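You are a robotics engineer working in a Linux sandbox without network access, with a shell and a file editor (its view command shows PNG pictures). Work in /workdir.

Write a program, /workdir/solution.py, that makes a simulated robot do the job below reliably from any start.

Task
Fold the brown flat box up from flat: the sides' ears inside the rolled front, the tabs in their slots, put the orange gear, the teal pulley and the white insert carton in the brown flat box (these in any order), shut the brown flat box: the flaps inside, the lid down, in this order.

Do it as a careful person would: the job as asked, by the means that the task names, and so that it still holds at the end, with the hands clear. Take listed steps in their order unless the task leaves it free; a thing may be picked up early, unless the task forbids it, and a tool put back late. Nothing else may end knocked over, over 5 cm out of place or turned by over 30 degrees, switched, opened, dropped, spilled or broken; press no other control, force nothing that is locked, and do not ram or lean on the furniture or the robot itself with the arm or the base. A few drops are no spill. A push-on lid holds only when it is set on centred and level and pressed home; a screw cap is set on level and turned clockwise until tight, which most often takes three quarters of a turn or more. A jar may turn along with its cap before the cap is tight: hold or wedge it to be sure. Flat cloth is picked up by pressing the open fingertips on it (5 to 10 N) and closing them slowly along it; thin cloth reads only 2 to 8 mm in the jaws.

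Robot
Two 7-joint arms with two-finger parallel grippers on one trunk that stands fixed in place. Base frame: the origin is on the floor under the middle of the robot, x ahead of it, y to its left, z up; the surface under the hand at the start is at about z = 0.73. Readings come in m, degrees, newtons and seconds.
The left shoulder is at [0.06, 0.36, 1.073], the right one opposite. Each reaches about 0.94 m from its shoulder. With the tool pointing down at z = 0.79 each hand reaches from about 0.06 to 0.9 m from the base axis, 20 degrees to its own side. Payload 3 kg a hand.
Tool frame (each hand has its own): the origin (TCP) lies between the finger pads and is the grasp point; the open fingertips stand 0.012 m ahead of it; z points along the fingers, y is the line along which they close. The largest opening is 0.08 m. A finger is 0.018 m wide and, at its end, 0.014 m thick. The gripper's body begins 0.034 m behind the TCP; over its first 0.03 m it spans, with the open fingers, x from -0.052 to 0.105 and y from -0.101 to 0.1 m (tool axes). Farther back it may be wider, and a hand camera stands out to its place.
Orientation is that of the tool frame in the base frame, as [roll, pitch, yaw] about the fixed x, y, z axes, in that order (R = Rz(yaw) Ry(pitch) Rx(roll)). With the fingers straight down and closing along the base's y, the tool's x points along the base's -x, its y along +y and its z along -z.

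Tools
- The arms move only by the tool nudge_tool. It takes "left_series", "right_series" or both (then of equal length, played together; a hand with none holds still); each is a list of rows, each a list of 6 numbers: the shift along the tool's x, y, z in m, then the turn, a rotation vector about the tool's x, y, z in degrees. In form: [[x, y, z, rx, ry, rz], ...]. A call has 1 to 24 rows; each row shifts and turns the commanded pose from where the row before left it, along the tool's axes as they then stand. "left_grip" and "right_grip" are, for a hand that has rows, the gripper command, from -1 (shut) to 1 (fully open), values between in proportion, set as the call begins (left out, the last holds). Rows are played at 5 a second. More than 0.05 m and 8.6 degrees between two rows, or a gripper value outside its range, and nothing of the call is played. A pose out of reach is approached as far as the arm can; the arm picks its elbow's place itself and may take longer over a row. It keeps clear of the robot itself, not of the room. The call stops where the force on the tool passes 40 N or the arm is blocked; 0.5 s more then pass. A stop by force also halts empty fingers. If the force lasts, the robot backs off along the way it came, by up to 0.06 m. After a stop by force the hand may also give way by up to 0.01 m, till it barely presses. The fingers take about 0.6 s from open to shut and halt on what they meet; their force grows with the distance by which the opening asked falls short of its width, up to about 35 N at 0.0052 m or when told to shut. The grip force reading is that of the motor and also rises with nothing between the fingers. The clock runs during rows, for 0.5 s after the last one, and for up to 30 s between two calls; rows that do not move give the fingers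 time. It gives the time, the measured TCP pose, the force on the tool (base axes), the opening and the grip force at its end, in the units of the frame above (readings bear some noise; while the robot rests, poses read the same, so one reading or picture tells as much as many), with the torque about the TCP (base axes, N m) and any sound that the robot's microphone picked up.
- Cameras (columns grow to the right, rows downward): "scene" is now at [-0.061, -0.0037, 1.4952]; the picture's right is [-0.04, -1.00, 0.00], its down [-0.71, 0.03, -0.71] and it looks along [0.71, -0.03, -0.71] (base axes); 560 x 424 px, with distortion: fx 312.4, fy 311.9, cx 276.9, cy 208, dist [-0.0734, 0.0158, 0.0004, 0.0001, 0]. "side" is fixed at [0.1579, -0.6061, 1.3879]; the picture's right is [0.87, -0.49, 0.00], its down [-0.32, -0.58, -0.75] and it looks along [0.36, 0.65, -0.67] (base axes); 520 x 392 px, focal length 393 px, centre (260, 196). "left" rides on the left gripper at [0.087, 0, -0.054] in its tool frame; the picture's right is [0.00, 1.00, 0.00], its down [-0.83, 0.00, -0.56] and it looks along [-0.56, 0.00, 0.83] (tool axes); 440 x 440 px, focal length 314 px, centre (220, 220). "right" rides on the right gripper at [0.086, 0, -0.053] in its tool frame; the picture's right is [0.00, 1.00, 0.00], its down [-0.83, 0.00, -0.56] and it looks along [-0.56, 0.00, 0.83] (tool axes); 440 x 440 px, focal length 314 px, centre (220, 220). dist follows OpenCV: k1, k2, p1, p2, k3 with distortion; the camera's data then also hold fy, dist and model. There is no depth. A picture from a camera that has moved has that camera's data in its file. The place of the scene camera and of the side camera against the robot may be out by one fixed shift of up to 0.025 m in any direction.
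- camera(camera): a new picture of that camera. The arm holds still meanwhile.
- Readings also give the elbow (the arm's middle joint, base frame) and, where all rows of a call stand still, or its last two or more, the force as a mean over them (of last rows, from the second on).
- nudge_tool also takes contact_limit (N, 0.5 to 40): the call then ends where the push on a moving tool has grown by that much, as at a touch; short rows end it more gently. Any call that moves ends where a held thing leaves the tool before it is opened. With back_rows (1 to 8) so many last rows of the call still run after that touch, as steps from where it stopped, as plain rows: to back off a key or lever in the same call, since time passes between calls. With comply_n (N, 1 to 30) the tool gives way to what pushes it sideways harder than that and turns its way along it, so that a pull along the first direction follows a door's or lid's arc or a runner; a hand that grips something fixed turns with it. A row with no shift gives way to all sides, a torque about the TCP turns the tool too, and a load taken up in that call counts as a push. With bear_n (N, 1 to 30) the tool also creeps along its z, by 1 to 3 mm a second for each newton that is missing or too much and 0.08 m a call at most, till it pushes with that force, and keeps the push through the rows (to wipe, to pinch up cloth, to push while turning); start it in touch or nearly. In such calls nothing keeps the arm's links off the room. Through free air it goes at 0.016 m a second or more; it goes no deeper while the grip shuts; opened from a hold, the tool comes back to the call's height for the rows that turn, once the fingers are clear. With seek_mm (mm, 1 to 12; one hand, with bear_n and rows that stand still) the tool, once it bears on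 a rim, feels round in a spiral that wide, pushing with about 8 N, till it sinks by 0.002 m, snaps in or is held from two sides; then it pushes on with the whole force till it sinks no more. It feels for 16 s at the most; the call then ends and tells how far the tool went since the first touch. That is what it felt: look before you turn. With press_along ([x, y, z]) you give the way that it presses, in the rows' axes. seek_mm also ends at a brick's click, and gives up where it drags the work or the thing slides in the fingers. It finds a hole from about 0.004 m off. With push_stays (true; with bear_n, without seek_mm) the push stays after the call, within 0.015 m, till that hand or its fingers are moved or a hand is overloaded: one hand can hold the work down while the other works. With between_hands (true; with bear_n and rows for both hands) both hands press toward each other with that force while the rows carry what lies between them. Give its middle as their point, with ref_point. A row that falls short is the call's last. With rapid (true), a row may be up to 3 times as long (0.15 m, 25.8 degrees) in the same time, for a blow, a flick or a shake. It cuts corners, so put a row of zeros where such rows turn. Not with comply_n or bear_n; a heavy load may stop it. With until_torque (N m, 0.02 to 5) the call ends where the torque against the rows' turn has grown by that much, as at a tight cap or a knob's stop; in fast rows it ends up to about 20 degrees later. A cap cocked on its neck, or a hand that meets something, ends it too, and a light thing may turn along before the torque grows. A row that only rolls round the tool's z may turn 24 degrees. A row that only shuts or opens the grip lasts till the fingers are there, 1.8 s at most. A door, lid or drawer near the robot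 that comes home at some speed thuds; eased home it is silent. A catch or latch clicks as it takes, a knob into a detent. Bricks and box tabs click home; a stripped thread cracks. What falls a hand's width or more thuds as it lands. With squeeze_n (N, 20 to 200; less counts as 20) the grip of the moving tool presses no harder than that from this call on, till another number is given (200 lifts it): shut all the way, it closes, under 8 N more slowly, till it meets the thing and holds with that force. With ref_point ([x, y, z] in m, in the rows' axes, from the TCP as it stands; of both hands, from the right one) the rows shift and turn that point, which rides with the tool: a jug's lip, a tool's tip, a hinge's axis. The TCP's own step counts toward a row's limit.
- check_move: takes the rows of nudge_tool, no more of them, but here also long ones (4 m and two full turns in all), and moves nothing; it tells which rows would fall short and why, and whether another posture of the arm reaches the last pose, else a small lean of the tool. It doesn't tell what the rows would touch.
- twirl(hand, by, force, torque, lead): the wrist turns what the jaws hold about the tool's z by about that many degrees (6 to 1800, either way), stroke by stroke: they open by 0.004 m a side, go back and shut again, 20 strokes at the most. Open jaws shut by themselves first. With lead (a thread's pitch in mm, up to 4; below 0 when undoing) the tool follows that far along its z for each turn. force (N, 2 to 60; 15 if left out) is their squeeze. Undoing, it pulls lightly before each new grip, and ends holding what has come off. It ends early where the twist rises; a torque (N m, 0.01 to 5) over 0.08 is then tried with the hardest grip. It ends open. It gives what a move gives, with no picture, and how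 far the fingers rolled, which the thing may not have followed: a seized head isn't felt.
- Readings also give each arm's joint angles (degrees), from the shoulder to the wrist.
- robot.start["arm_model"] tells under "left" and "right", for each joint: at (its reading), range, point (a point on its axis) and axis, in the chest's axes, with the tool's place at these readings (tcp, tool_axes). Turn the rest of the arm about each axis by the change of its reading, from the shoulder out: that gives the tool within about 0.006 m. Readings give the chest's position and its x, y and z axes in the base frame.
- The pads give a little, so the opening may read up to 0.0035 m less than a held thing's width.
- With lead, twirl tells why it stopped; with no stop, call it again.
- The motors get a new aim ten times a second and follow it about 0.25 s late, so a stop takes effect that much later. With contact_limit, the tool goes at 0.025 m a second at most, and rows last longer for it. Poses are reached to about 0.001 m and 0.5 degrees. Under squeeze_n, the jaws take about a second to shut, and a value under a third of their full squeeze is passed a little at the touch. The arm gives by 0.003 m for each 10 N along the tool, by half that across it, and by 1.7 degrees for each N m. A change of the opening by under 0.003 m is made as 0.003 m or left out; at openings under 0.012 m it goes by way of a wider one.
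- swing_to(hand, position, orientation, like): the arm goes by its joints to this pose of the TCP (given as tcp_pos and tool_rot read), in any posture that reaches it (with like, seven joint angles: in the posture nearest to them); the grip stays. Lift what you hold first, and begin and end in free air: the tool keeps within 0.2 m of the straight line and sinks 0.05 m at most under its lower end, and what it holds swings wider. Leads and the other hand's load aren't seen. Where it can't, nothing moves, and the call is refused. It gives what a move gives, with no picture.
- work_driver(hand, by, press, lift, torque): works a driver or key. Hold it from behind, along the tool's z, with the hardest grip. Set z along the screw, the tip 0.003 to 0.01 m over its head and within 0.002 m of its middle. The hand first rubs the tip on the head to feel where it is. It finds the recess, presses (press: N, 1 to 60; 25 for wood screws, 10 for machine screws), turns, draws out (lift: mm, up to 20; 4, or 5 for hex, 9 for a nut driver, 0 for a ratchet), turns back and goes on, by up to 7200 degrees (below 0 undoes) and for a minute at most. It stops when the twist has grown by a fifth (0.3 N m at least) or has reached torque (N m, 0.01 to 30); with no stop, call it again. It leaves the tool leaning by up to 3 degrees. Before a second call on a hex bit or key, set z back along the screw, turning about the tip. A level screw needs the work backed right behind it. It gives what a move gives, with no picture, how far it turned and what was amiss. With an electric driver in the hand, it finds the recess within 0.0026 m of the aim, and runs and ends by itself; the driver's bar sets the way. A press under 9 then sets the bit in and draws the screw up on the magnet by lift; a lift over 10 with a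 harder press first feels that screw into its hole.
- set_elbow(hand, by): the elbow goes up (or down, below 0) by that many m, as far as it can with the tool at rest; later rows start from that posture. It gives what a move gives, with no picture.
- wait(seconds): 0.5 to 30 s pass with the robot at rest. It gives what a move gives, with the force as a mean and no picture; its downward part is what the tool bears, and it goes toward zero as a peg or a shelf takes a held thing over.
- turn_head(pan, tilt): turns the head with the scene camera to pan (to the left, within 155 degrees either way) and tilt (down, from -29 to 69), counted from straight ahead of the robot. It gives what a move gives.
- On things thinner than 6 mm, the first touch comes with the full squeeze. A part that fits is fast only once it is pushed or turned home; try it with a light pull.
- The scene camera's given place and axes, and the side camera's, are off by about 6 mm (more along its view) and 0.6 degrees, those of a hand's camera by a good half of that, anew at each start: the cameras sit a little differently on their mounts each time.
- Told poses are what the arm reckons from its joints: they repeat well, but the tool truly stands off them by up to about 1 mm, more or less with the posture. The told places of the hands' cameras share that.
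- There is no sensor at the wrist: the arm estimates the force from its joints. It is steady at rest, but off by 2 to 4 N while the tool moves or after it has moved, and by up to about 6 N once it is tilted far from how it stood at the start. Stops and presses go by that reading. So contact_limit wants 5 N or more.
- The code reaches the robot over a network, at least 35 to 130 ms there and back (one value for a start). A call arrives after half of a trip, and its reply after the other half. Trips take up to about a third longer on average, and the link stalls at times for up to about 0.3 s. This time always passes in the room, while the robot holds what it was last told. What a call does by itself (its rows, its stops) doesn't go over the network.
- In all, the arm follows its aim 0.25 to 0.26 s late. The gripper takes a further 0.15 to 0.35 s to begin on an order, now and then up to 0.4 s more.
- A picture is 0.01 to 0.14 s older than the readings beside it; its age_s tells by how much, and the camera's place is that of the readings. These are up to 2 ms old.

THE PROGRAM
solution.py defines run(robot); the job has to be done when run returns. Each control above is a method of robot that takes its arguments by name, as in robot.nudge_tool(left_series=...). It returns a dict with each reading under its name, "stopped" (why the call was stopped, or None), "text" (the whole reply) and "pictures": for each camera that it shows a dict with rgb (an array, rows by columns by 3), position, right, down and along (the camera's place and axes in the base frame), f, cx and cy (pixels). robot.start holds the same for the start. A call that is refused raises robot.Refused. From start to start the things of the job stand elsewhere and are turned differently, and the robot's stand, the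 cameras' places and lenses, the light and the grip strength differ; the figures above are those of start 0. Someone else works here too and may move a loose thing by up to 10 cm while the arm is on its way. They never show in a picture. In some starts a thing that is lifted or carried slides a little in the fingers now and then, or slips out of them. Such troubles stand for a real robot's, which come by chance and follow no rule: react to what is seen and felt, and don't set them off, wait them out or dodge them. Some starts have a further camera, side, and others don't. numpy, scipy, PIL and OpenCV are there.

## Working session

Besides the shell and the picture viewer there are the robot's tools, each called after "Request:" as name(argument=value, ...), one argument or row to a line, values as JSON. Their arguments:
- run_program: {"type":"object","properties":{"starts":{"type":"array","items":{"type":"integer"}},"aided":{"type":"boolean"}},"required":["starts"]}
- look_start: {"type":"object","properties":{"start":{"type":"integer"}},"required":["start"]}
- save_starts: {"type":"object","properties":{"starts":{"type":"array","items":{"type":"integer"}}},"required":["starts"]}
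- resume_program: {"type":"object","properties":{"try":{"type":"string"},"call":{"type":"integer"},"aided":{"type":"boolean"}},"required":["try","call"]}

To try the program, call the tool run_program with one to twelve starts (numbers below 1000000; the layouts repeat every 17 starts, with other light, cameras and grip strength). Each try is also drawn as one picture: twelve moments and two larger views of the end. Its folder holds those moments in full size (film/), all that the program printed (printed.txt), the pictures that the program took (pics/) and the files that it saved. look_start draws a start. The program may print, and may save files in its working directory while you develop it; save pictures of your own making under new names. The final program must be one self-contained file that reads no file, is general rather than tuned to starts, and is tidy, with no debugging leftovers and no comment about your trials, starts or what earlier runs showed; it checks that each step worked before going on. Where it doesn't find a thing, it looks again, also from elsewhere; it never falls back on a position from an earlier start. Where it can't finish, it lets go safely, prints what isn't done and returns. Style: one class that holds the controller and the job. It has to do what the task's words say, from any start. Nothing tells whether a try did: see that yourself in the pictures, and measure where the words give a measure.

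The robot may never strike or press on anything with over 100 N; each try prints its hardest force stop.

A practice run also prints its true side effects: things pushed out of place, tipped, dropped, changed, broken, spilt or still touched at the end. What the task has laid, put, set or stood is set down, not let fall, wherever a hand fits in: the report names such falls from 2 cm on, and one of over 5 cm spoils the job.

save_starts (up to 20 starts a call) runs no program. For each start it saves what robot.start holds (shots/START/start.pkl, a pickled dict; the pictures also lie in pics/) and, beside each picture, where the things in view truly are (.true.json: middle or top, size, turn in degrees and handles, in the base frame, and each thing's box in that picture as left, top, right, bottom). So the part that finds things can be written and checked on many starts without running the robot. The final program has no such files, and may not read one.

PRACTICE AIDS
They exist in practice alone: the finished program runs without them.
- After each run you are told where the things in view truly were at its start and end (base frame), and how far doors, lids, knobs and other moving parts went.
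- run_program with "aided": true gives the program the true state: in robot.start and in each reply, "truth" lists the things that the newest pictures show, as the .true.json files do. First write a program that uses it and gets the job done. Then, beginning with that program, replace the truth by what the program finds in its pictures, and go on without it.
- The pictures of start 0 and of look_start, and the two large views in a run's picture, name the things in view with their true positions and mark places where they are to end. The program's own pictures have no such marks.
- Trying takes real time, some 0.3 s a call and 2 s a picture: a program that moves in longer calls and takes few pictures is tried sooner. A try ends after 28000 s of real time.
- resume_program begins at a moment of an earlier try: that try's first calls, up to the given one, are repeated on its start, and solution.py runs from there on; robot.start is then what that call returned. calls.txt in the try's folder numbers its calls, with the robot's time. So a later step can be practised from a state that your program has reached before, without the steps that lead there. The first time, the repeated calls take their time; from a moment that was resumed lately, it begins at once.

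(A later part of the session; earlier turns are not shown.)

Request:
run_program(
  starts=[209,210,211,212,213,214],
)

```text
start 209: the program ran to its end; ended at 930 s after 536 calls; force stops 1, the hardest at 40 N; side effects: none; picture: runs/083_start209/film.png
truly, at the start (base frame, m): brown flat box middle [0.599, -0.142, 0.731], turned -156.0 degrees; orange gear middle [0.517, 0.166, 0.741], turned 112.0 degrees; brown flat box inside top [0.599, -0.144, 0.733], turned -156.0 degrees; teal pulley middle [0.665, 0.156, 0.74], turned 117.0 degrees; white insert carton middle [0.743, 0.131, 0.74], turned 18.0 degrees; brown flat box back wall middle [0.644, -0.245, 0.731], turned to -0.0 degrees (shut 90.0, open 0.0); brown flat box left back ear middle [0.746, -0.199, 0.731], turned to 0.0 degrees (shut 90.0, open 0.0); brown flat box left side middle [0.701, -0.097, 0.731], turned to 0.0 degrees (shut 90.0, open 0.0); brown flat box right back ear middle [0.542, -0.29, 0.731], turned to 0.0 degrees (shut 90.0, open 0.0); brown flat box right side middle [0.496, -0.188, 0.731], turned to 0.0 degrees (shut 90.0, open 0.0); brown flat box lid middle [0.688, -0.342, 0.731], turned to 0.0 degrees (shut 90.0, open 0.0); brown flat box left lid wing middle [0.782, -0.304, 0.731], turned to 0.0 degrees (shut 90.0, open 0.0); brown flat box front wall middle [0.553, -0.039, 0.731], turned to -0.0 degrees (shut 90.0, open 0.0); brown flat box right lid wing middle [0.596, -0.387, 0.731], turned to 0.0 degrees (shut 90.0, open 0.0); brown flat box left front ear middle [0.655, 0.006, 0.731], turned to -0.0 degrees (shut 90.0, open 0.0); brown flat box wall top middle [0.541, -0.013, 0.731], turned to -0.0 degrees (shut 90.0, open 0.0)
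truly, at the end (base frame, m): brown flat box middle [0.62, -0.03, 0.731], turned 180.0 degrees; orange gear middle [0.586, -0.058, 0.744], turned 142.0 degrees; brown flat box inside top [0.62, -0.032, 0.733], turned 180.0 degrees; teal pulley middle [0.656, -0.059, 0.743], turned 146.0 degrees; white insert carton middle [0.621, -0.003, 0.743], turned -91.0 degrees; brown flat box right front ear middle [0.563, 0.053, 0.757], turned to 89.6 degrees (shut 90.0, open 0.0); brown flat box wall top middle [0.621, 0.053, 0.783], turned to 79.6 degrees (shut 90.0, open 0.0); brown flat box front wall middle [0.621, 0.056, 0.757], turned to 89.5 degrees (shut 90.0, open 0.0); brown flat box inner wall middle [0.621, 0.049, 0.759], turned to 99.5 degrees (shut 90.0, open 0.0); brown flat box lid flap middle [0.621, 0.045, 0.761], turned to 87.1 degrees (shut 90.0, open 0.0)
truly, parts that move: brown flat box back wall turns from 90 (shut) to 0 (open) degrees: -0 at the start, -1.4 to 90.5 on the way, 87.6 at the end; brown flat box left back ear turns from 90 (shut) to 0 (open) degrees: 0 at the start, -8.1 to 145.7 on the way, 89.7 at the end; brown flat box left side turns from 90 (shut) to 0 (open) degrees: 0 at the start, 0 to 140 on the way, 89.3 at the end; brown flat box right back ear turns from 90 (shut) to 0 (open) degrees: 0 at the start, -5.7 to 145.4 on the way, 89.4 at the end; brown flat box right side turns from 90 (shut) to 0 (open) degrees: 0 at the start, 0 to 138.4 on the way, 89.5 at the end; brown flat box lid turns from 90 (shut) to 0 (open) degrees: 0 at the start, 0 to 92.7 on the way, 92.7 at the end; brown flat box left lid wing turns from 90 (shut) to 0 (open) degrees: 0 at the start, 0 to 156.9 on the way, 92.5 at the end; brown flat box front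 wall turns from 90 (shut) to 0 (open) degrees: -0 at the start, -0.3 to 92 on the way, 89.5 at the end
Trouble: stopped in row 3 (left hand): the force on the tool passed its limit at 40 N (the readings are from after the stop); the commanded pose is now the measured one

start 210: the program ran to its end; ended at 892 s after 501 calls; force stops 1, the hardest at 40 N; side effects: none; picture: runs/083_start210/film.png
truly, at the start (base frame, m): brown flat box middle [0.647, -0.183, 0.731], turned -177.0 degrees; orange gear middle [0.542, 0.127, 0.741], turned 90.0 degrees; brown flat box inside top [0.647, -0.184, 0.733], turned -177.0 degrees; teal pulley middle [0.628, 0.136, 0.74], turned -109.0 degrees; white insert carton middle [0.789, 0.105, 0.74], turned -115.0 degrees; brown flat box inner wall middle [0.639, -0.013, 0.731], turned to -0.0 degrees (shut 90.0, open 0.0); brown flat box right side middle [0.535, -0.188, 0.731], turned to 0.0 degrees (shut 90.0, open 0.0); brown flat box right back ear middle [0.541, -0.3, 0.731], turned to 0.0 degrees (shut 90.0, open 0.0); brown flat box wall top middle [0.64, -0.042, 0.731], turned to -0.0 degrees (shut 90.0, open 0.0); brown flat box back wall middle [0.653, -0.295, 0.731], turned to -0.0 degrees (shut 90.0, open 0.0); brown flat box right front ear middle [0.53, -0.076, 0.731], turned to -0.0 degrees (shut 90.0, open 0.0); brown flat box front wall middle [0.642, -0.07, 0.731], turned to -0.0 degrees (shut 90.0, open 0.0); brown flat box right lid wing middle [0.557, -0.41, 0.731], turned to 0.0 degrees (shut 90.0, open 0.0); brown flat box lid middle [0.658, -0.402, 0.731], turned to 0.0 degrees (shut 90.0, open 0.0); brown flat box left side middle [0.759, -0.177, 0.731], turned to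 0.0 degrees (shut 90.0, open 0.0); brown flat box left back ear middle [0.765, -0.289, 0.731], turned to 0.0 degrees (shut 90.0, open 0.0)
truly, at the end (base frame, m): brown flat box middle [0.616, -0.037, 0.731], turned 180.0 degrees; orange gear middle [0.581, -0.065, 0.744], turned 120.0 degrees; brown flat box inside top [0.616, -0.038, 0.733], turned 180.0 degrees; teal pulley middle [0.65, -0.067, 0.743], turned -70.0 degrees; white insert carton middle [0.617, -0.009, 0.743], turned -180.0 degrees; brown flat box right front ear middle [0.559, 0.047, 0.757], turned to 89.6 degrees (shut 90.0, open 0.0); brown flat box wall top middle [0.616, 0.047, 0.783], turned to 79.6 degrees (shut 90.0, open 0.0); brown flat box front wall middle [0.616, 0.05, 0.757], turned to 89.5 degrees (shut 90.0, open 0.0); brown flat box inner wall middle [0.616, 0.043, 0.759], turned to 99.4 degrees (shut 90.0, open 0.0)
truly, parts that move: brown flat box inner wall turns from 90 (shut) to 0 (open) degrees: -0 at the start, -0 to 122.7 on the way, 99.4 at the end; brown flat box right side turns from 90 (shut) to 0 (open) degrees: 0 at the start, 0 to 140.7 on the way, 89.5 at the end; brown flat box right back ear turns from 90 (shut) to 0 (open) degrees: 0 at the start, -9.6 to 145.2 on the way, 89.4 at the end; brown flat box wall top turns from 90 (shut) to 0 (open) degrees: -0 at the start, -0.1 to 80.7 on the way, 79.6 at the end; brown flat box back wall turns from 90 (shut) to 0 (open) degrees: -0 at the start, -0.7 to 90.5 on the way, 87.6 at the end; brown flat box right front ear turns from 90 (shut) to 0 (open) degrees: -0 at the start, -9.4 to 144.9 on the way, 89.6 at the end; brown flat box front wall turns from 90 (shut) to 0 (open) degrees: -0 at the start,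 -1.2 to 92 on the way, 89.5 at the end; brown flat box right lid wing turns from 90 (shut) to 0 (open) degrees: 0 at the start, 0 to 155.7 on the way, 91.9 at the end
Trouble: stopped in row 3 (right hand): the force on the tool passed its limit at 40 N (the readings are from after the stop); the commanded pose is now the measured one

start 211: the program ran to its end; ended at 955 s after 545 calls; force stops 1, the hardest at 40 N; side effects: none; picture: runs/083_start211/film.png
truly, at the start (base frame, m): brown flat box middle [0.592, -0.191, 0.731], turned -171.0 degrees; orange gear middle [0.518, 0.074, 0.741], turned 60.0 degrees; brown flat box inside top [0.592, -0.193, 0.733], turned -171.0 degrees; teal pulley middle [0.607, 0.064, 0.74], turned 90.0 degrees; white insert carton middle [0.715, 0.048, 0.74], turned -54.0 degrees; brown flat box back wall middle [0.611, -0.302, 0.731], turned to -0.0 degrees (shut 90.0, open 0.0); brown flat box inner wall middle [0.564, -0.024, 0.731], turned to -0.0 degrees (shut 90.0, open 0.0); brown flat box right back ear middle [0.5, -0.32, 0.731], turned to 0.0 degrees (shut 90.0, open 0.0); brown flat box lid middle [0.628, -0.408, 0.731], turned to 0.0 degrees (shut 90.0, open 0.0); brown flat box left back ear middle [0.721, -0.283, 0.731], turned to 0.0 degrees (shut 90.0, open 0.0); brown flat box wall top middle [0.569, -0.052, 0.731], turned to -0.0 degrees (shut 90.0, open 0.0); brown flat box right side middle [0.481, -0.21, 0.731], turned to 0.0 degrees (shut 90.0, open 0.0); brown flat box right lid wing middle [0.528, -0.428, 0.731], turned to 0.0 degrees (shut 90.0, open 0.0); brown flat box left side middle [0.703, -0.173, 0.731], turned to 0.0 degrees (shut 90.0, open 0.0); brown flat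 box left front ear middle [0.684, -0.062, 0.731], turned to -0.0 degrees (shut 90.0, open 0.0); brown flat box front wall middle [0.573, -0.081, 0.731], turned to -0.0 degrees (shut 90.0, open 0.0)
truly, at the end (base frame, m): brown flat box middle [0.562, -0.087, 0.731], turned -179.0 degrees; orange gear middle [0.532, -0.114, 0.744], turned 110.0 degrees; brown flat box inside top [0.562, -0.088, 0.733], turned -179.0 degrees; teal pulley middle [0.594, -0.118, 0.743], turned 151.0 degrees; white insert carton middle [0.571, -0.058, 0.743], turned -180.0 degrees; brown flat box right back ear middle [0.505, -0.171, 0.757], turned to 89.4 degrees (shut 90.0, open 0.0); brown flat box back wall middle [0.563, -0.174, 0.757], turned to 87.6 degrees (shut 90.0, open 0.0); brown flat box left back ear middle [0.621, -0.169, 0.757], turned to 89.7 degrees (shut 90.0, open 0.0)
truly, parts that move: brown flat box back wall turns from 90 (shut) to 0 (open) degrees: -0 at the start, -1.2 to 90.5 on the way, 87.6 at the end; brown flat box inner wall turns from 90 (shut) to 0 (open) degrees: -0 at the start, -0 to 123.3 on the way, 100 at the end; brown flat box right back ear turns from 90 (shut) to 0 (open) degrees: 0 at the start, -11.3 to 145.5 on the way, 89.4 at the end; brown flat box lid turns from 90 (shut) to 0 (open) degrees: 0 at the start, -0.5 to 93.2 on the way, 93.2 at the end; brown flat box left back ear turns from 90 (shut) to 0 (open) degrees: 0 at the start, -6.8 to 146 on the way, 89.7 at the end; brown flat box wall top turns from 90 (shut) to 0 (open) degrees: -0 at the start, -0.6 to 80.4 on the way, 79.1 at the end; brown flat box right side turns from 90 (shut) to 0 (open) degrees: 0 at the start, 0 to 141.5 on the way, 89.7 at the end; brown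 flat box right lid wing turns from 90 (shut) to 0 (open) degrees: 0 at the start, 0 to 157.6 on the way, 93 at the end
Trouble: stopped in row 11 (left hand): the force on the tool passed its limit at 40 N (the readings are from after the stop); the commanded pose is now the measured one

start 212: the program ran to its end; ended at 812 s after 467 calls; force stops 0; side effects: none; picture: runs/083_start212/film.png
truly, at the start (base frame, m): brown flat box middle [0.545, -0.119, 0.731], turned 173.0 degrees; orange gear middle [0.477, 0.177, 0.741], turned 77.0 degrees; brown flat box inside top [0.545, -0.12, 0.733], turned 173.0 degrees; teal pulley middle [0.699, 0.102, 0.74], turned 79.0 degrees; white insert carton middle [0.78, 0.072, 0.74], turned -104.0 degrees; brown flat box back wall middle [0.532, -0.23, 0.731], turned to -0.0 degrees (shut 90.0, open 0.0); brown flat box right back ear middle [0.421, -0.216, 0.731], turned to 0.0 degrees (shut 90.0, open 0.0); brown flat box right side middle [0.434, -0.105, 0.731], turned to 0.0 degrees (shut 90.0, open 0.0); brown flat box lid middle [0.518, -0.336, 0.731], turned to 0.0 degrees (shut 90.0, open 0.0); brown flat box right lid wing middle [0.417, -0.327, 0.731], turned to 0.0 degrees (shut 90.0, open 0.0); brown flat box left back ear middle [0.643, -0.243, 0.731], turned to 0.0 degrees (shut 90.0, open 0.0); brown flat box left lid wing middle [0.619, -0.352, 0.731], turned to 0.0 degrees (shut 90.0, open 0.0); brown flat box left side middle [0.657, -0.132, 0.731], turned to 0.0 degrees (shut 90.0, open 0.0); brown flat box lid flap middle [0.506, -0.438, 0.731], turned to 0.0 degrees (shut 90.0, open 0.0); brown flat box front wall middle [0.559, -0.007, 0.731], turned to -0.0 degrees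 (shut 90.0, open 0.0); brown flat box right front ear middle [0.448, 0.007, 0.731], turned to -0.0 degrees (shut 90.0, open 0.0)
truly, at the end (base frame, m): brown flat box middle [0.546, -0.107, 0.731], turned 174.0 degrees; orange gear middle [0.51, -0.133, 0.744], turned 101.0 degrees; brown flat box inside top [0.545, -0.109, 0.733], turned 174.0 degrees; teal pulley middle [0.574, -0.14, 0.743], turned 103.0 degrees; white insert carton middle [0.548, -0.08, 0.743], turned -96.0 degrees; brown flat box back wall middle [0.536, -0.194, 0.757], turned to 87.6 degrees (shut 90.0, open 0.0); brown flat box right back ear middle [0.479, -0.184, 0.757], turned to 89.7 degrees (shut 90.0, open 0.0); brown flat box left back ear middle [0.594, -0.196, 0.757], turned to 89.7 degrees (shut 90.0, open 0.0); brown flat box lid middle [0.545, -0.114, 0.781], turned to 93.5 degrees (shut 90.0, open 0.0)
truly, parts that move: brown flat box back wall turns from 90 (shut) to 0 (open) degrees: -0 at the start, -0.6 to 90.5 on the way, 87.6 at the end; brown flat box right back ear turns from 90 (shut) to 0 (open) degrees: 0 at the start, -9.3 to 146.6 on the way, 89.7 at the end; brown flat box right side turns from 90 (shut) to 0 (open) degrees: 0 at the start, 0 to 140.5 on the way, 89.5 at the end; brown flat box lid turns from 90 (shut) to 0 (open) degrees: 0 at the start, -0.6 to 93.5 on the way, 93.5 at the end; brown flat box right lid wing turns from 90 (shut) to 0 (open) degrees: 0 at the start, 0 to 156.9 on the way, 92.6 at the end; brown flat box left back ear turns from 90 (shut) to 0 (open) degrees: 0 at the start, -6.1 to 146.1 on the way, 89.7 at the end; brown flat box left lid wing turns from 90 (shut) to 0 (open) degrees: 0 at the start, 0 to 155.3 on the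 way, 91.7 at the end; brown flat box left side turns from 90 (shut) to 0 (open) degrees: 0 at the start, 0 to 138.7 on the way, 89.5 at the end

start 213: the program ran to its end; ended at 1057 s after 595 calls; force stops 0; side effects: none; picture: runs/083_start213/film.png
truly, at the start (base frame, m): brown flat box middle [0.688, -0.049, 0.731], turned 168.0 degrees; orange gear middle [0.528, 0.203, 0.741], turned 144.0 degrees; brown flat box inside top [0.687, -0.051, 0.733], turned 168.0 degrees; teal pulley middle [0.614, 0.225, 0.74], turned 53.0 degrees; white insert carton middle [0.718, 0.227, 0.74], turned -106.0 degrees; brown flat box back wall middle [0.663, -0.159, 0.731], turned to -0.0 degrees (shut 90.0, open 0.0); brown flat box right back ear middle [0.554, -0.134, 0.731], turned to 0.0 degrees (shut 90.0, open 0.0); brown flat box right side middle [0.578, -0.025, 0.731], turned to 0.0 degrees (shut 90.0, open 0.0); brown flat box lid middle [0.64, -0.263, 0.731], turned to 0.0 degrees (shut 90.0, open 0.0); brown flat box right lid wing middle [0.54, -0.244, 0.731], turned to 0.0 degrees (shut 90.0, open 0.0); brown flat box left back ear middle [0.773, -0.182, 0.731], turned to 0.0 degrees (shut 90.0, open 0.0); brown flat box left side middle [0.797, -0.073, 0.731], turned to 0.0 degrees (shut 90.0, open 0.0); brown flat box left lid wing middle [0.739, -0.288, 0.731], turned to 0.0 degrees (shut 90.0, open 0.0); brown flat box front wall middle [0.712, 0.061, 0.731], turned to -0.0 degrees (shut 90.0, open 0.0); brown flat box right front ear middle [0.603, 0.085, 0.731], turned to -0.0 degrees (shut 90.0, open 0.0); brown flat box wall top middle [0.718, 0.089, 0.731], turned to -0.0 degrees (shut 90.0, open 0.0)
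truly, at the end (base frame, m): brown flat box middle [0.62, -0.031, 0.731], turned -180.0 degrees; orange gear middle [0.588, -0.06, 0.744], turned 171.0 degrees; brown flat box inside top [0.62, -0.032, 0.733], turned -180.0 degrees; teal pulley middle [0.653, -0.061, 0.743], turned 82.0 degrees; white insert carton middle [0.62, -0.002, 0.743], turned -90.0 degrees; brown flat box right front ear middle [0.563, 0.053, 0.757], turned to 89.6 degrees (shut 90.0, open 0.0); brown flat box wall top middle [0.62, 0.053, 0.783], turned to 83.6 degrees (shut 90.0, open 0.0); brown flat box front wall middle [0.62, 0.056, 0.757], turned to 89.5 degrees (shut 90.0, open 0.0); brown flat box inner wall middle [0.62, 0.049, 0.758], turned to 95.6 degrees (shut 90.0, open 0.0); brown flat box lid flap middle [0.62, 0.045, 0.761], turned to 87.3 degrees (shut 90.0, open 0.0)
truly, parts that move: brown flat box back wall turns from 90 (shut) to 0 (open) degrees: -0 at the start, -1 to 90.5 on the way, 87.5 at the end; brown flat box right back ear turns from 90 (shut) to 0 (open) degrees: 0 at the start, -9.7 to 147.1 on the way, 89.4 at the end; brown flat box right side turns from 90 (shut) to 0 (open) degrees: 0 at the start, 0 to 140.7 on the way, 89.5 at the end; brown flat box lid turns from 90 (shut) to 0 (open) degrees: 0 at the start, -0.6 to 92.4 on the way, 92.4 at the end; brown flat box right lid wing turns from 90 (shut) to 0 (open) degrees: 0 at the start, 0 to 155.5 on the way, 91.8 at the end; brown flat box left back ear turns from 90 (shut) to 0 (open) degrees: 0 at the start, -5.8 to 146.6 on the way, 89.6 at the end; brown flat box left side turns from 90 (shut) to 0 (open) degrees: 0 at the start, 0 to 138.4 on the way, 89.3 at the end; brown flat box left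 lid wing turns from 90 (shut) to 0 (open) degrees: 0 at the start, 0 to 155.9 on the way, 91.7 at the end

start 214: the program ran to its end; ended at 935 s after 502 calls; force stops 0; side effects: none; picture: runs/083_start214/film.png
truly, at the start (base frame, m): brown flat box middle [0.707, -0.135, 0.731], turned 174.0 degrees; orange gear middle [0.564, 0.077, 0.741], turned -82.0 degrees; brown flat box inside top [0.707, -0.137, 0.733], turned 174.0 degrees; teal pulley middle [0.685, 0.159, 0.74], turned 19.0 degrees; white insert carton middle [0.802, 0.125, 0.74], turned -83.0 degrees; brown flat box right lid wing middle [0.581, -0.346, 0.731], turned to 0.0 degrees (shut 90.0, open 0.0); brown flat box right back ear middle [0.583, -0.234, 0.731], turned to 0.0 degrees (shut 90.0, open 0.0); brown flat box lid middle [0.683, -0.353, 0.731], turned to 0.0 degrees (shut 90.0, open 0.0); brown flat box back wall middle [0.695, -0.247, 0.731], turned to -0.0 degrees (shut 90.0, open 0.0); brown flat box right side middle [0.595, -0.123, 0.731], turned to 0.0 degrees (shut 90.0, open 0.0); brown flat box lid flap middle [0.672, -0.455, 0.731], turned to 0.0 degrees (shut 90.0, open 0.0); brown flat box left lid wing middle [0.784, -0.368, 0.731], turned to 0.0 degrees (shut 90.0, open 0.0); brown flat box left back ear middle [0.806, -0.259, 0.731], turned to 0.0 degrees (shut 90.0, open 0.0); brown flat box right front ear middle [0.608, -0.011, 0.731], turned to -0.0 degrees (shut 90.0, open 0.0); brown flat box left side middle [0.818, -0.148, 0.731], turned to 0.0 degrees (shut 90.0, open 0.0)
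truly, at the end (base frame, m): brown flat box middle [0.667, 0.025, 0.731], turned 180.0 degrees; orange gear middle [0.634, -0.006, 0.744], turned -12.0 degrees; brown flat box inside top [0.667, 0.023, 0.733], turned 180.0 degrees; teal pulley middle [0.703, -0.005, 0.743], turned 48.0 degrees; white insert carton middle [0.669, 0.054, 0.743], turned -93.0 degrees; brown flat box right front ear middle [0.61, 0.109, 0.757], turned to 89.6 degrees (shut 90.0, open 0.0); brown flat box wall top middle [0.668, 0.108, 0.783], turned to 80.4 degrees (shut 90.0, open 0.0); brown flat box front wall middle [0.668, 0.112, 0.757], turned to 89.5 degrees (shut 90.0, open 0.0); brown flat box inner wall middle [0.668, 0.105, 0.758], turned to 98.7 degrees (shut 90.0, open 0.0); brown flat box lid flap middle [0.668, 0.1, 0.761], turned to 87.1 degrees (shut 90.0, open 0.0)
truly, parts that move: brown flat box right lid wing turns from 90 (shut) to 0 (open) degrees: 0 at the start, 0 to 155 on the way, 91.6 at the end; brown flat box right back ear turns from 90 (shut) to 0 (open) degrees: 0 at the start, -9 to 145.4 on the way, 89.4 at the end; brown flat box lid turns from 90 (shut) to 0 (open) degrees: 0 at the start, -0.6 to 92.6 on the way, 92.6 at the end; brown flat box back wall turns from 90 (shut) to 0 (open) degrees: -0 at the start, -1.1 to 90.5 on the way, 87.5 at the end; brown flat box right side turns from 90 (shut) to 0 (open) degrees: 0 at the start, 0 to 140.4 on the way, 89.7 at the end; brown flat box lid flap turns from 90 (shut) to 0 (open) degrees: 0 at the start, 0 to 117.6 on the way, 87.1 at the end; brown flat box left lid wing turns from 90 (shut) to 0 (open) degrees: 0 at the start, 0 to 152.7 on the way, 90.1 at the end; brown flat box left back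 ear turns from 90 (shut) to 0 (open) degrees: 0 at the start, -6.9 to 145.9 on the way, 89.7 at the end
```

```bash
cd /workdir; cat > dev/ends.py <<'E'
import cv2,numpy as np,glob,sys
rows=[]
for d in sorted(sum((glob.glob(f'/workdir/runs/{r}_*') for r in sys.argv[1:]),[])):
    p=sorted(glob.glob(d+'/pics/*_right.png'))[-1]; a=cv2.resize(cv2.imread(p)[0:330,55:385],(290,290))
    f=cv2.imread(d+'/film.png')[600:1000,56:584]
    s=cv2.resize(f[110:310,170:370],(290,290))
    im=np.vstack([a,s]); cv2.putText(im,d[-3:],(5,22),0,0.8,(0,0,255),2); rows.append(im)
cv2.imwrite('/workdir/v/m.png',np.hstack(rows))
E
python3 dev/ends.py 083; ls runs/083_start210/film | tail -4
```

```text
08_569s.png
09_666s.png
10_778s.png
11_892s.png
```

View /workdir/v/m.png

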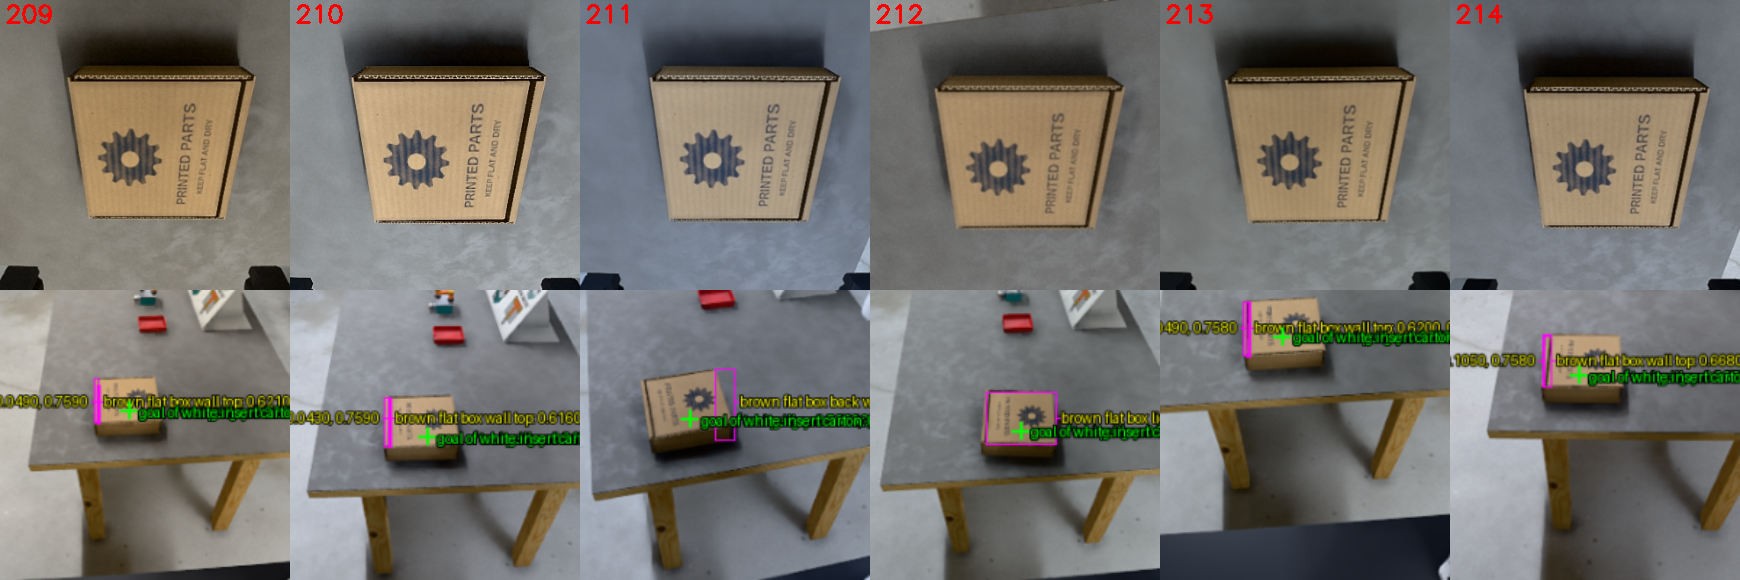

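Request:
run_program(
  starts=[215,217,218,219,220,221],
)

```text
start 215: the program ran to its end; ended at 964 s after 510 calls; force stops 0; side effects: none; picture: runs/084_start215/film.png
truly, at the start (base frame, m): brown flat box middle [0.605, -0.07, 0.731], turned -174.0 degrees; orange gear middle [0.524, 0.178, 0.741], turned 11.0 degrees; brown flat box inside top [0.605, -0.072, 0.733], turned -174.0 degrees; teal pulley middle [0.607, 0.192, 0.74], turned 3.0 degrees; white insert carton middle [0.776, 0.18, 0.74], turned -62.0 degrees; brown flat box back wall middle [0.617, -0.182, 0.731], turned to -0.0 degrees (shut 90.0, open 0.0); brown flat box lid middle [0.629, -0.288, 0.731], turned to 0.0 degrees (shut 90.0, open 0.0); brown flat box left back ear middle [0.728, -0.169, 0.731], turned to 0.0 degrees (shut 90.0, open 0.0); brown flat box left lid wing middle [0.73, -0.281, 0.731], turned to 0.0 degrees (shut 90.0, open 0.0); brown flat box right back ear middle [0.506, -0.194, 0.731], turned to 0.0 degrees (shut 90.0, open 0.0); brown flat box right lid wing middle [0.528, -0.303, 0.731], turned to 0.0 degrees (shut 90.0, open 0.0); brown flat box inner wall middle [0.586, 0.098, 0.731], turned to -0.0 degrees (shut 90.0, open 0.0); brown flat box left side middle [0.716, -0.058, 0.731], turned to 0.0 degrees (shut 90.0, open 0.0); brown flat box lid flap middle [0.64, -0.39, 0.731], turned to 0.0 degrees (shut 90.0, open 0.0); brown flat box right side middle [0.493, -0.083, 0.731], turned to 0.0 degrees (shut 90.0, open 0.0); brown flat box wall top middle [0.589, 0.07, 0.731], turned to -0.0 degrees (shut 90.0, open 0.0)
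truly, at the end (base frame, m): brown flat box middle [0.618, -0.028, 0.731], turned -180.0 degrees; orange gear middle [0.588, -0.056, 0.744], turned 41.0 degrees; brown flat box inside top [0.618, -0.029, 0.733], turned -180.0 degrees; teal pulley middle [0.653, -0.055, 0.743], turned 34.0 degrees; white insert carton middle [0.618, 0.0, 0.743], turned -89.0 degrees; brown flat box right front ear middle [0.56, 0.055, 0.757], turned to 89.6 degrees (shut 90.0, open 0.0); brown flat box wall top middle [0.617, 0.056, 0.783], turned to 80.1 degrees (shut 90.0, open 0.0); brown flat box front wall middle [0.617, 0.059, 0.757], turned to 89.5 degrees (shut 90.0, open 0.0); brown flat box inner wall middle [0.617, 0.052, 0.759], turned to 99.0 degrees (shut 90.0, open 0.0); brown flat box lid flap middle [0.617, 0.048, 0.757], turned to 85.8 degrees (shut 90.0, open 0.0)
truly, parts that move: brown flat box back wall turns from 90 (shut) to 0 (open) degrees: -0 at the start, -1.1 to 90.5 on the way, 87.6 at the end; brown flat box lid turns from 90 (shut) to 0 (open) degrees: 0 at the start, -0.6 to 94 on the way, 94 at the end; brown flat box left back ear turns from 90 (shut) to 0 (open) degrees: 0 at the start, -4.8 to 145.5 on the way, 89.7 at the end; brown flat box left lid wing turns from 90 (shut) to 0 (open) degrees: 0 at the start, 0 to 151.8 on the way, 89.6 at the end; brown flat box right back ear turns from 90 (shut) to 0 (open) degrees: 0 at the start, -11.5 to 146.6 on the way, 89.5 at the end; brown flat box right lid wing turns from 90 (shut) to 0 (open) degrees: 0 at the start, 0 to 156.6 on the way, 92.5 at the end; brown flat box inner wall turns from 90 (shut) to 0 (open) degrees: -0 at the start, -0 to 123.6 on the way, 99 at the end; brown flat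 box left side turns from 90 (shut) to 0 (open) degrees: 0 at the start, 0 to 137.8 on the way, 89.5 at the end

start 217: the program ran to its end; ended at 925 s after 507 calls; force stops 0; side effects: none; picture: runs/084_start217/film.png
truly, at the start (base frame, m): brown flat box middle [0.539, -0.155, 0.731], turned -178.0 degrees; orange gear middle [0.538, 0.103, 0.741], turned -95.0 degrees; brown flat box inside top [0.539, -0.157, 0.733], turned -178.0 degrees; teal pulley middle [0.692, 0.058, 0.74], turned 108.0 degrees; white insert carton middle [0.767, 0.013, 0.74], turned -2.0 degrees; brown flat box lid middle [0.546, -0.375, 0.731], turned to 0.0 degrees (shut 90.0, open 0.0); brown flat box back wall middle [0.542, -0.268, 0.731], turned to -0.0 degrees (shut 90.0, open 0.0); brown flat box left lid wing middle [0.647, -0.375, 0.731], turned to 0.0 degrees (shut 90.0, open 0.0); brown flat box left back ear middle [0.654, -0.264, 0.731], turned to 0.0 degrees (shut 90.0, open 0.0); brown flat box right lid wing middle [0.444, -0.381, 0.731], turned to 0.0 degrees (shut 90.0, open 0.0); brown flat box right back ear middle [0.43, -0.27, 0.731], turned to 0.0 degrees (shut 90.0, open 0.0); brown flat box lid flap middle [0.549, -0.477, 0.731], turned to 0.0 degrees (shut 90.0, open 0.0); brown flat box left side middle [0.651, -0.152, 0.731], turned to 0.0 degrees (shut 90.0, open 0.0); brown flat box right side middle [0.427, -0.159, 0.731], turned to 0.0 degrees (shut 90.0, open 0.0); brown flat box inner wall middle [0.534, 0.014, 0.731], turned to -0.0 degrees (shut 90.0, open 0.0); brown flat box front wall middle [0.536, -0.043, 0.731], turned to -0.0 degrees (shut 90.0, open 0.0)
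truly, at the end (base frame, m): brown flat box middle [0.561, -0.091, 0.731], turned -180.0 degrees; orange gear middle [0.528, -0.12, 0.744], turned -8.0 degrees; brown flat box inside top [0.561, -0.092, 0.733], turned -180.0 degrees; teal pulley middle [0.595, -0.12, 0.743], turned 119.0 degrees; white insert carton middle [0.561, -0.064, 0.743], turned -90.0 degrees; brown flat box right back ear middle [0.503, -0.174, 0.757], turned to 89.5 degrees (shut 90.0, open 0.0); brown flat box back wall middle [0.561, -0.178, 0.757], turned to 87.6 degrees (shut 90.0, open 0.0); brown flat box left back ear middle [0.619, -0.174, 0.757], turned to 89.6 degrees (shut 90.0, open 0.0)
truly, parts that move: brown flat box lid turns from 90 (shut) to 0 (open) degrees: 0 at the start, -0.6 to 93.3 on the way, 93.3 at the end; brown flat box back wall turns from 90 (shut) to 0 (open) degrees: -0 at the start, -2 to 90.5 on the way, 87.6 at the end; brown flat box left lid wing turns from 90 (shut) to 0 (open) degrees: 0 at the start, 0 to 156.4 on the way, 92.3 at the end; brown flat box left back ear turns from 90 (shut) to 0 (open) degrees: 0 at the start, -7.1 to 145.6 on the way, 89.6 at the end; brown flat box right lid wing turns from 90 (shut) to 0 (open) degrees: 0 at the start, 0 to 154.9 on the way, 91.7 at the end; brown flat box right back ear turns from 90 (shut) to 0 (open) degrees: 0 at the start, -9 to 145.8 on the way, 89.5 at the end; brown flat box lid flap turns from 90 (shut) to 0 (open) degrees: 0 at the start, 0 to 113.6 on the way, 86.4 at the end; brown flat box left side turns from 90 (shut) to 0 (open) degrees: 0 at the start, 0 to 139.5 on the way, 89.4 at the end

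start 218: the program ran to its end; ended at 946 s after 539 calls; force stops 1, the hardest at 40 N; side effects: none; picture: runs/084_start218/film.png
truly, at the start (base frame, m): brown flat box middle [0.632, -0.194, 0.731], turned -142.0 degrees; orange gear middle [0.524, 0.032, 0.741], turned 58.0 degrees; brown flat box inside top [0.633, -0.196, 0.733], turned -142.0 degrees; teal pulley middle [0.618, 0.049, 0.74], turned 85.0 degrees; white insert carton middle [0.694, 0.065, 0.74], turned -51.0 degrees; brown flat box right back ear middle [0.612, -0.351, 0.731], turned to 0.0 degrees (shut 90.0, open 0.0); brown flat box right side middle [0.543, -0.263, 0.731], turned to 0.0 degrees (shut 90.0, open 0.0); brown flat box back wall middle [0.701, -0.283, 0.731], turned to -0.0 degrees (shut 90.0, open 0.0); brown flat box right lid wing middle [0.688, -0.433, 0.731], turned to 0.0 degrees (shut 90.0, open 0.0); brown flat box right front ear middle [0.474, -0.174, 0.731], turned to -0.0 degrees (shut 90.0, open 0.0); brown flat box lid middle [0.766, -0.367, 0.731], turned to 0.0 degrees (shut 90.0, open 0.0); brown flat box front wall middle [0.563, -0.106, 0.731], turned to -0.0 degrees (shut 90.0, open 0.0); brown flat box inner wall middle [0.527, -0.061, 0.731], turned to -0.0 degrees (shut 90.0, open 0.0); brown flat box left back ear middle [0.789, -0.214, 0.731], turned to 0.0 degrees (shut 90.0, open 0.0); brown flat box wall top middle [0.545, -0.083, 0.731], turned to -0.0 degrees (shut 90.0, open 0.0); brown flat box left side middle [0.72, -0.126, 0.731], turned to 0.0 degrees (shut 90.0, open 0.0)
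truly, at the end (base frame, m): brown flat box middle [0.526, -0.124, 0.731], turned -179.0 degrees; orange gear middle [0.493, -0.151, 0.744], turned 119.0 degrees; brown flat box inside top [0.526, -0.126, 0.733], turned -179.0 degrees; teal pulley middle [0.559, -0.153, 0.743], turned 125.0 degrees; white insert carton middle [0.525, -0.095, 0.743], turned -90.0 degrees; brown flat box right back ear middle [0.469, -0.208, 0.757], turned to 89.4 degrees (shut 90.0, open 0.0); brown flat box back wall middle [0.527, -0.212, 0.757], turned to 87.6 degrees (shut 90.0, open 0.0); brown flat box left back ear middle [0.585, -0.207, 0.757], turned to 89.4 degrees (shut 90.0, open 0.0); brown flat box lid middle [0.526, -0.131, 0.781], turned to 93.6 degrees (shut 90.0, open 0.0); brown flat box right lid wing middle [0.445, -0.129, 0.761], turned to 92.3 degrees (shut 90.0, open 0.0); brown flat box right side middle [0.439, -0.125, 0.757], turned to 89.5 degrees (shut 90.0, open 0.0)
truly, parts that move: brown flat box right back ear turns from 90 (shut) to 0 (open) degrees: 0 at the start, -9.4 to 146.3 on the way, 89.4 at the end; brown flat box right side turns from 90 (shut) to 0 (open) degrees: 0 at the start, 0 to 140.5 on the way, 89.5 at the end; brown flat box back wall turns from 90 (shut) to 0 (open) degrees: -0 at the start, -1.1 to 90.5 on the way, 87.6 at the end; brown flat box right lid wing turns from 90 (shut) to 0 (open) degrees: 0 at the start, 0 to 156.1 on the way, 92.3 at the end; brown flat box right front ear turns from 90 (shut) to 0 (open) degrees: -0 at the start, -9.2 to 146.8 on the way, 89.6 at the end; brown flat box lid turns from 90 (shut) to 0 (open) degrees: 0 at the start, 0 to 93.6 on the way, 93.6 at the end; brown flat box front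 wall turns from 90 (shut) to 0 (open) degrees: -0 at the start, -0.4 to 92 on the way, 89.5 at the end; brown flat box inner wall turns from 90 (shut) to 0 (open) degrees: -0 at the start, -0 to 123.5 on the way, 99.7 at the end
Trouble: stopped in row 4 (left hand): the force on the tool passed its limit at 40 N (the readings are from after the stop); the commanded pose is now the measured one

start 219: the program ran to its end; ended at 893 s after 501 calls; force stops 0; side effects: none; picture: runs/084_start219/film.png
truly, at the start (base frame, m): brown flat box middle [0.656, -0.003, 0.731], turned 159.0 degrees; orange gear middle [0.603, 0.249, 0.741], turned 93.0 degrees; brown flat box inside top [0.656, -0.005, 0.733], turned 159.0 degrees; teal pulley middle [0.763, 0.27, 0.74], turned 96.0 degrees; white insert carton middle [0.854, 0.154, 0.74], turned -45.0 degrees; brown flat box right front ear middle [0.591, 0.142, 0.731], turned to -0.0 degrees (shut 90.0, open 0.0); brown flat box inner wall middle [0.716, 0.156, 0.731], turned to -0.0 degrees (shut 90.0, open 0.0); brown flat box wall top middle [0.706, 0.129, 0.731], turned to -0.0 degrees (shut 90.0, open 0.0); brown flat box lid middle [0.579, -0.208, 0.731], turned to -0.0 degrees (shut 90.0, open 0.0); brown flat box front wall middle [0.696, 0.102, 0.731], turned to -0.0 degrees (shut 90.0, open 0.0); brown flat box left lid wing middle [0.673, -0.247, 0.731], turned to 0.0 degrees (shut 90.0, open 0.0); brown flat box back wall middle [0.617, -0.108, 0.731], turned to -0.0 degrees (shut 90.0, open 0.0); brown flat box right side middle [0.551, 0.036, 0.731], turned to 0.0 degrees (shut 90.0, open 0.0); brown flat box left back ear middle [0.722, -0.147, 0.731], turned to 0.0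 degrees (shut 90.0, open 0.0); brown flat box right lid wing middle [0.483, -0.176, 0.731], turned to 0.0 degrees (shut 90.0, open 0.0); brown flat box lid flap middle [0.543, -0.304, 0.731], turned to 0.0 degrees (shut 90.0, open 0.0)
truly, at the end (base frame, m): brown flat box middle [0.666, 0.024, 0.731], turned 179.0 degrees; orange gear middle [0.633, -0.004, 0.744], turned 122.0 degrees; brown flat box inside top [0.666, 0.022, 0.733], turned 179.0 degrees; teal pulley middle [0.7, -0.005, 0.743], turned 124.0 degrees; white insert carton middle [0.666, 0.053, 0.743], turned 178.0 degrees; brown flat box right front ear middle [0.61, 0.108, 0.757], turned to 89.6 degrees (shut 90.0, open 0.0); brown flat box wall top middle [0.667, 0.108, 0.783], turned to 79.1 degrees (shut 90.0, open 0.0); brown flat box front wall middle [0.667, 0.111, 0.757], turned to 89.6 degrees (shut 90.0, open 0.0); brown flat box inner wall middle [0.667, 0.104, 0.759], turned to 100.0 degrees (shut 90.0, open 0.0); brown flat box lid flap middle [0.667, 0.099, 0.759], turned to 86.4 degrees (shut 90.0, open 0.0)
truly, parts that move: brown flat box right front ear turns from 90 (shut) to 0 (open) degrees: -0 at the start, -9.4 to 146.5 on the way, 89.6 at the end; brown flat box inner wall turns from 90 (shut) to 0 (open) degrees: -0 at the start, -0 to 122.7 on the way, 100 at the end; brown flat box wall top turns from 90 (shut) to 0 (open) degrees: -0 at the start, -0.1 to 80.4 on the way, 79.1 at the end; brown flat box lid turns from 90 (shut) to 0 (open) degrees: -0 at the start, -0.6 to 93.4 on the way, 93.4 at the end; brown flat box front wall turns from 90 (shut) to 0 (open) degrees: -0 at the start, -0.7 to 92.1 on the way, 89.6 at the end; brown flat box left lid wing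 turns from 90 (shut) to 0 (open) degrees: 0 at the start, 0 to 156.3 on the way, 91.9 at the end; brown flat box back wall turns from 90 (shut) to 0 (open) degrees: -0 at the start, -0.9 to 90.5 on the way, 87.6 at the end; brown flat box right side turns from 90 (shut) to 0 (open) degrees: 0 at the start, 0 to 140.7 on the way, 89.8 at the end

start 220: the program ran to its end; ended at 1009 s after 591 calls; force stops 0; side effects: none; picture: runs/084_start220/film.png
truly, at the start (base frame, m): brown flat box middle [0.603, -0.142, 0.731], turned 173.0 degrees; orange gear middle [0.456, 0.08, 0.741], turned 141.0 degrees; brown flat box inside top [0.603, -0.144, 0.733], turned 173.0 degrees; teal pulley middle [0.537, 0.15, 0.74], turned 23.0 degrees; white insert carton middle [0.752, 0.085, 0.74], turned -104.0 degrees; brown flat box lid middle [0.576, -0.359, 0.731], turned to 0.0 degrees (shut 90.0, open 0.0); brown flat box back wall middle [0.589, -0.253, 0.731], turned to -0.0 degrees (shut 90.0, open 0.0); brown flat box right lid wing middle [0.474, -0.35, 0.731], turned to 0.0 degrees (shut 90.0, open 0.0); brown flat box left lid wing middle [0.677, -0.375, 0.731], turned to 0.0 degrees (shut 90.0, open 0.0); brown flat box lid flap middle [0.563, -0.461, 0.731], turned to 0.0 degrees (shut 90.0, open 0.0); brown flat box right back ear middle [0.478, -0.239, 0.731], turned to 0.0 degrees (shut 90.0, open 0.0); brown flat box left back ear middle [0.7, -0.267, 0.731], turned to 0.0 degrees (shut 90.0, open 0.0); brown flat box inner wall middle [0.624, 0.026, 0.731], turned to -0.0 degrees (shut 90.0, open 0.0); brown flat box right side middle [0.492, -0.128, 0.731], turned to 0.0 degrees (shut 90.0, open 0.0); brown flat box left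 side middle [0.714, -0.156, 0.731], turned to 0.0 degrees (shut 90.0, open 0.0); brown flat box wall top middle [0.621, -0.002, 0.731], turned to -0.0 degrees (shut 90.0, open 0.0)
truly, at the end (base frame, m): brown flat box middle [0.567, 0.041, 0.732], turned 178.0 degrees; orange gear middle [0.534, 0.009, 0.744], turned 167.0 degrees; brown flat box inside top [0.567, 0.039, 0.733], turned 178.0 degrees; teal pulley middle [0.601, 0.013, 0.743], turned 52.0 degrees; white insert carton middle [0.568, 0.067, 0.743], turned -3.0 degrees; brown flat box lid flap middle [0.556, -0.252, 0.811], turned to 58.9 degrees (shut 90.0, open 0.0); brown flat box wall top middle [0.57, 0.124, 0.783], turned to 87.8 degrees (shut 90.0, open 0.0); brown flat box right front ear middle [0.513, 0.126, 0.757], turned to 89.6 degrees (shut 90.0, open 0.0); brown flat box front wall middle [0.571, 0.127, 0.757], turned to 89.4 degrees (shut 90.0, open 0.0); brown flat box inner wall middle [0.57, 0.12, 0.758], turned to 91.4 degrees (shut 90.0, open 0.0); brown flat box right lid wing middle [0.478, -0.166, 0.781], turned to 93.1 degrees (shut 90.0, open 0.0); brown flat box left front ear middle [0.628, 0.122, 0.757], turned to 89.6 degrees (shut 90.0, open 0.0); brown flat box lid middle [0.559, -0.173, 0.761], turned to 21.2 degrees (shut 90.0, open 0.0); brown flat box left lid wing middle [0.64, -0.172, 0.781], turned to 92.6 degrees (shut 90.0, open 0.0); brown flat box right side middle [0.48, 0.044, 0.757], turned to 89.1 degrees (shut 90.0, open 0.0)
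truly, parts that move: brown flat box lid turns from 90 (shut) to 0 (open) degrees: 0 at the start, 0 to 65.9 on the way, 21.2 at the end; brown flat box back wall turns from 90 (shut) to 0 (open) degrees: -0 at the start, -0.9 to 0.4 on the way, -0 at the end; brown flat box right lid wing turns from 90 (shut) to 0 (open) degrees: 0 at the start, 0 to 157.1 on the way, 93.1 at the end; brown flat box left lid wing turns from 90 (shut) to 0 (open) degrees: 0 at the start, 0 to 156.4 on the way, 92.6 at the end; brown flat box lid flap turns from 90 (shut) to 0 (open) degrees: 0 at the start, 0 to 125.7 on the way, 58.9 at the end; brown flat box right back ear turns from 90 (shut) to 0 (open) degrees: 0 at the start, -7.9 to 145.5 on the way, 77.3 at the end; brown flat box left back ear turns from 90 (shut) to 0 (open) degrees: 0 at the start, -7.9 to 146 on the way, 85.6 at the end; brown flat box inner wall turns from 90 (shut) to 0 (open) degrees: -0 at the start, -0 to 122.8 on the way, 91.4 at the end
Trouble: the box is not seen where it should be
Trouble: the box is not found
Trouble: the box is not found
Trouble: the box is not found
Trouble: the box is not found
Trouble: the box is not found
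Not done: the flaps inside and the lid down

start 221: the program ran to its end; ended at 886 s after 489 calls; force stops 0; side effects: none; picture: runs/084_start221/film.png
truly, at the start (base frame, m): brown flat box middle [0.545, -0.053, 0.731], turned 163.0 degrees; orange gear middle [0.502, 0.215, 0.741], turned 60.0 degrees; brown flat box inside top [0.544, -0.054, 0.733], turned 163.0 degrees; teal pulley middle [0.651, 0.23, 0.74], turned 124.0 degrees; white insert carton middle [0.733, 0.132, 0.74], turned -92.0 degrees; brown flat box left side middle [0.652, -0.086, 0.731], turned to 0.0 degrees (shut 90.0, open 0.0); brown flat box left back ear middle [0.618, -0.193, 0.731], turned to 0.0 degrees (shut 90.0, open 0.0); brown flat box back wall middle [0.511, -0.16, 0.731], turned to -0.0 degrees (shut 90.0, open 0.0); brown flat box left front ear middle [0.685, 0.021, 0.731], turned to -0.0 degrees (shut 90.0, open 0.0); brown flat box front wall middle [0.578, 0.055, 0.731], turned to -0.0 degrees (shut 90.0, open 0.0); brown flat box left lid wing middle [0.575, -0.295, 0.731], turned to 0.0 degrees (shut 90.0, open 0.0); brown flat box wall top middle [0.587, 0.082, 0.731], turned to -0.0 degrees (shut 90.0, open 0.0); brown flat box right side middle [0.438, -0.019, 0.731], turned to 0.0 degrees (shut 90.0, open 0.0); brown flat box lid middle [0.479, -0.262, 0.731], turned to -0.0 degrees (shut 90.0, open 0.0); brown flat box inner wall middle [0.595, 0.109, 0.731], turned to -0.0 degrees (shut 90.0, open 0.0); brown flat box right back ear middle [0.404, -0.126, 0.731], turned to 0.0 degrees (shut 90.0, open 0.0)
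truly, at the end (base frame, m): brown flat box middle [0.573, -0.059, 0.731], turned 179.0 degrees; orange gear middle [0.541, -0.087, 0.744], turned 89.0 degrees; brown flat box inside top [0.573, -0.06, 0.733], turned 179.0 degrees; teal pulley middle [0.607, -0.088, 0.743], turned 154.0 degrees; white insert carton middle [0.575, -0.031, 0.743], turned -91.0 degrees; brown flat box right back ear middle [0.514, -0.141, 0.757], turned to 90.0 degrees (shut 90.0, open 0.0); brown flat box back wall middle [0.572, -0.146, 0.757], turned to 87.8 degrees (shut 90.0, open 0.0); brown flat box wall top middle [0.575, 0.025, 0.783], turned to 80.0 degrees (shut 90.0, open 0.0); brown flat box right front ear middle [0.517, 0.026, 0.757], turned to 89.6 degrees (shut 90.0, open 0.0)
truly, parts that move: brown flat box left side turns from 90 (shut) to 0 (open) degrees: 0 at the start, 0 to 139.5 on the way, 89.3 at the end; brown flat box left back ear turns from 90 (shut) to 0 (open) degrees: 0 at the start, -7.2 to 145.7 on the way, 90 at the end; brown flat box back wall turns from 90 (shut) to 0 (open) degrees: -0 at the start, -1.3 to 90.5 on the way, 87.8 at the end; brown flat box left front ear turns from 90 (shut) to 0 (open) degrees: -0 at the start, -7 to 145.6 on the way, 89.6 at the end; brown flat box front wall turns from 90 (shut) to 0 (open) degrees: -0 at the start, -0.3 to 92 on the way, 89.5 at the end; brown flat box left lid wing turns from 90 (shut) to 0 (open) degrees: 0 at the start, 0 to 156.9 on the way, 92.6 at the end; brown flat box wall top turns from 90 (shut) to 0 (open) degrees: -0 at the start, -0.1 to 80.9 on the way, 80 at the end; brown flat box right side turns from 90 (shut) to 0 (open) degrees: 0 at the start, 0 to 139.6 on the way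, 89.3 at the end
```

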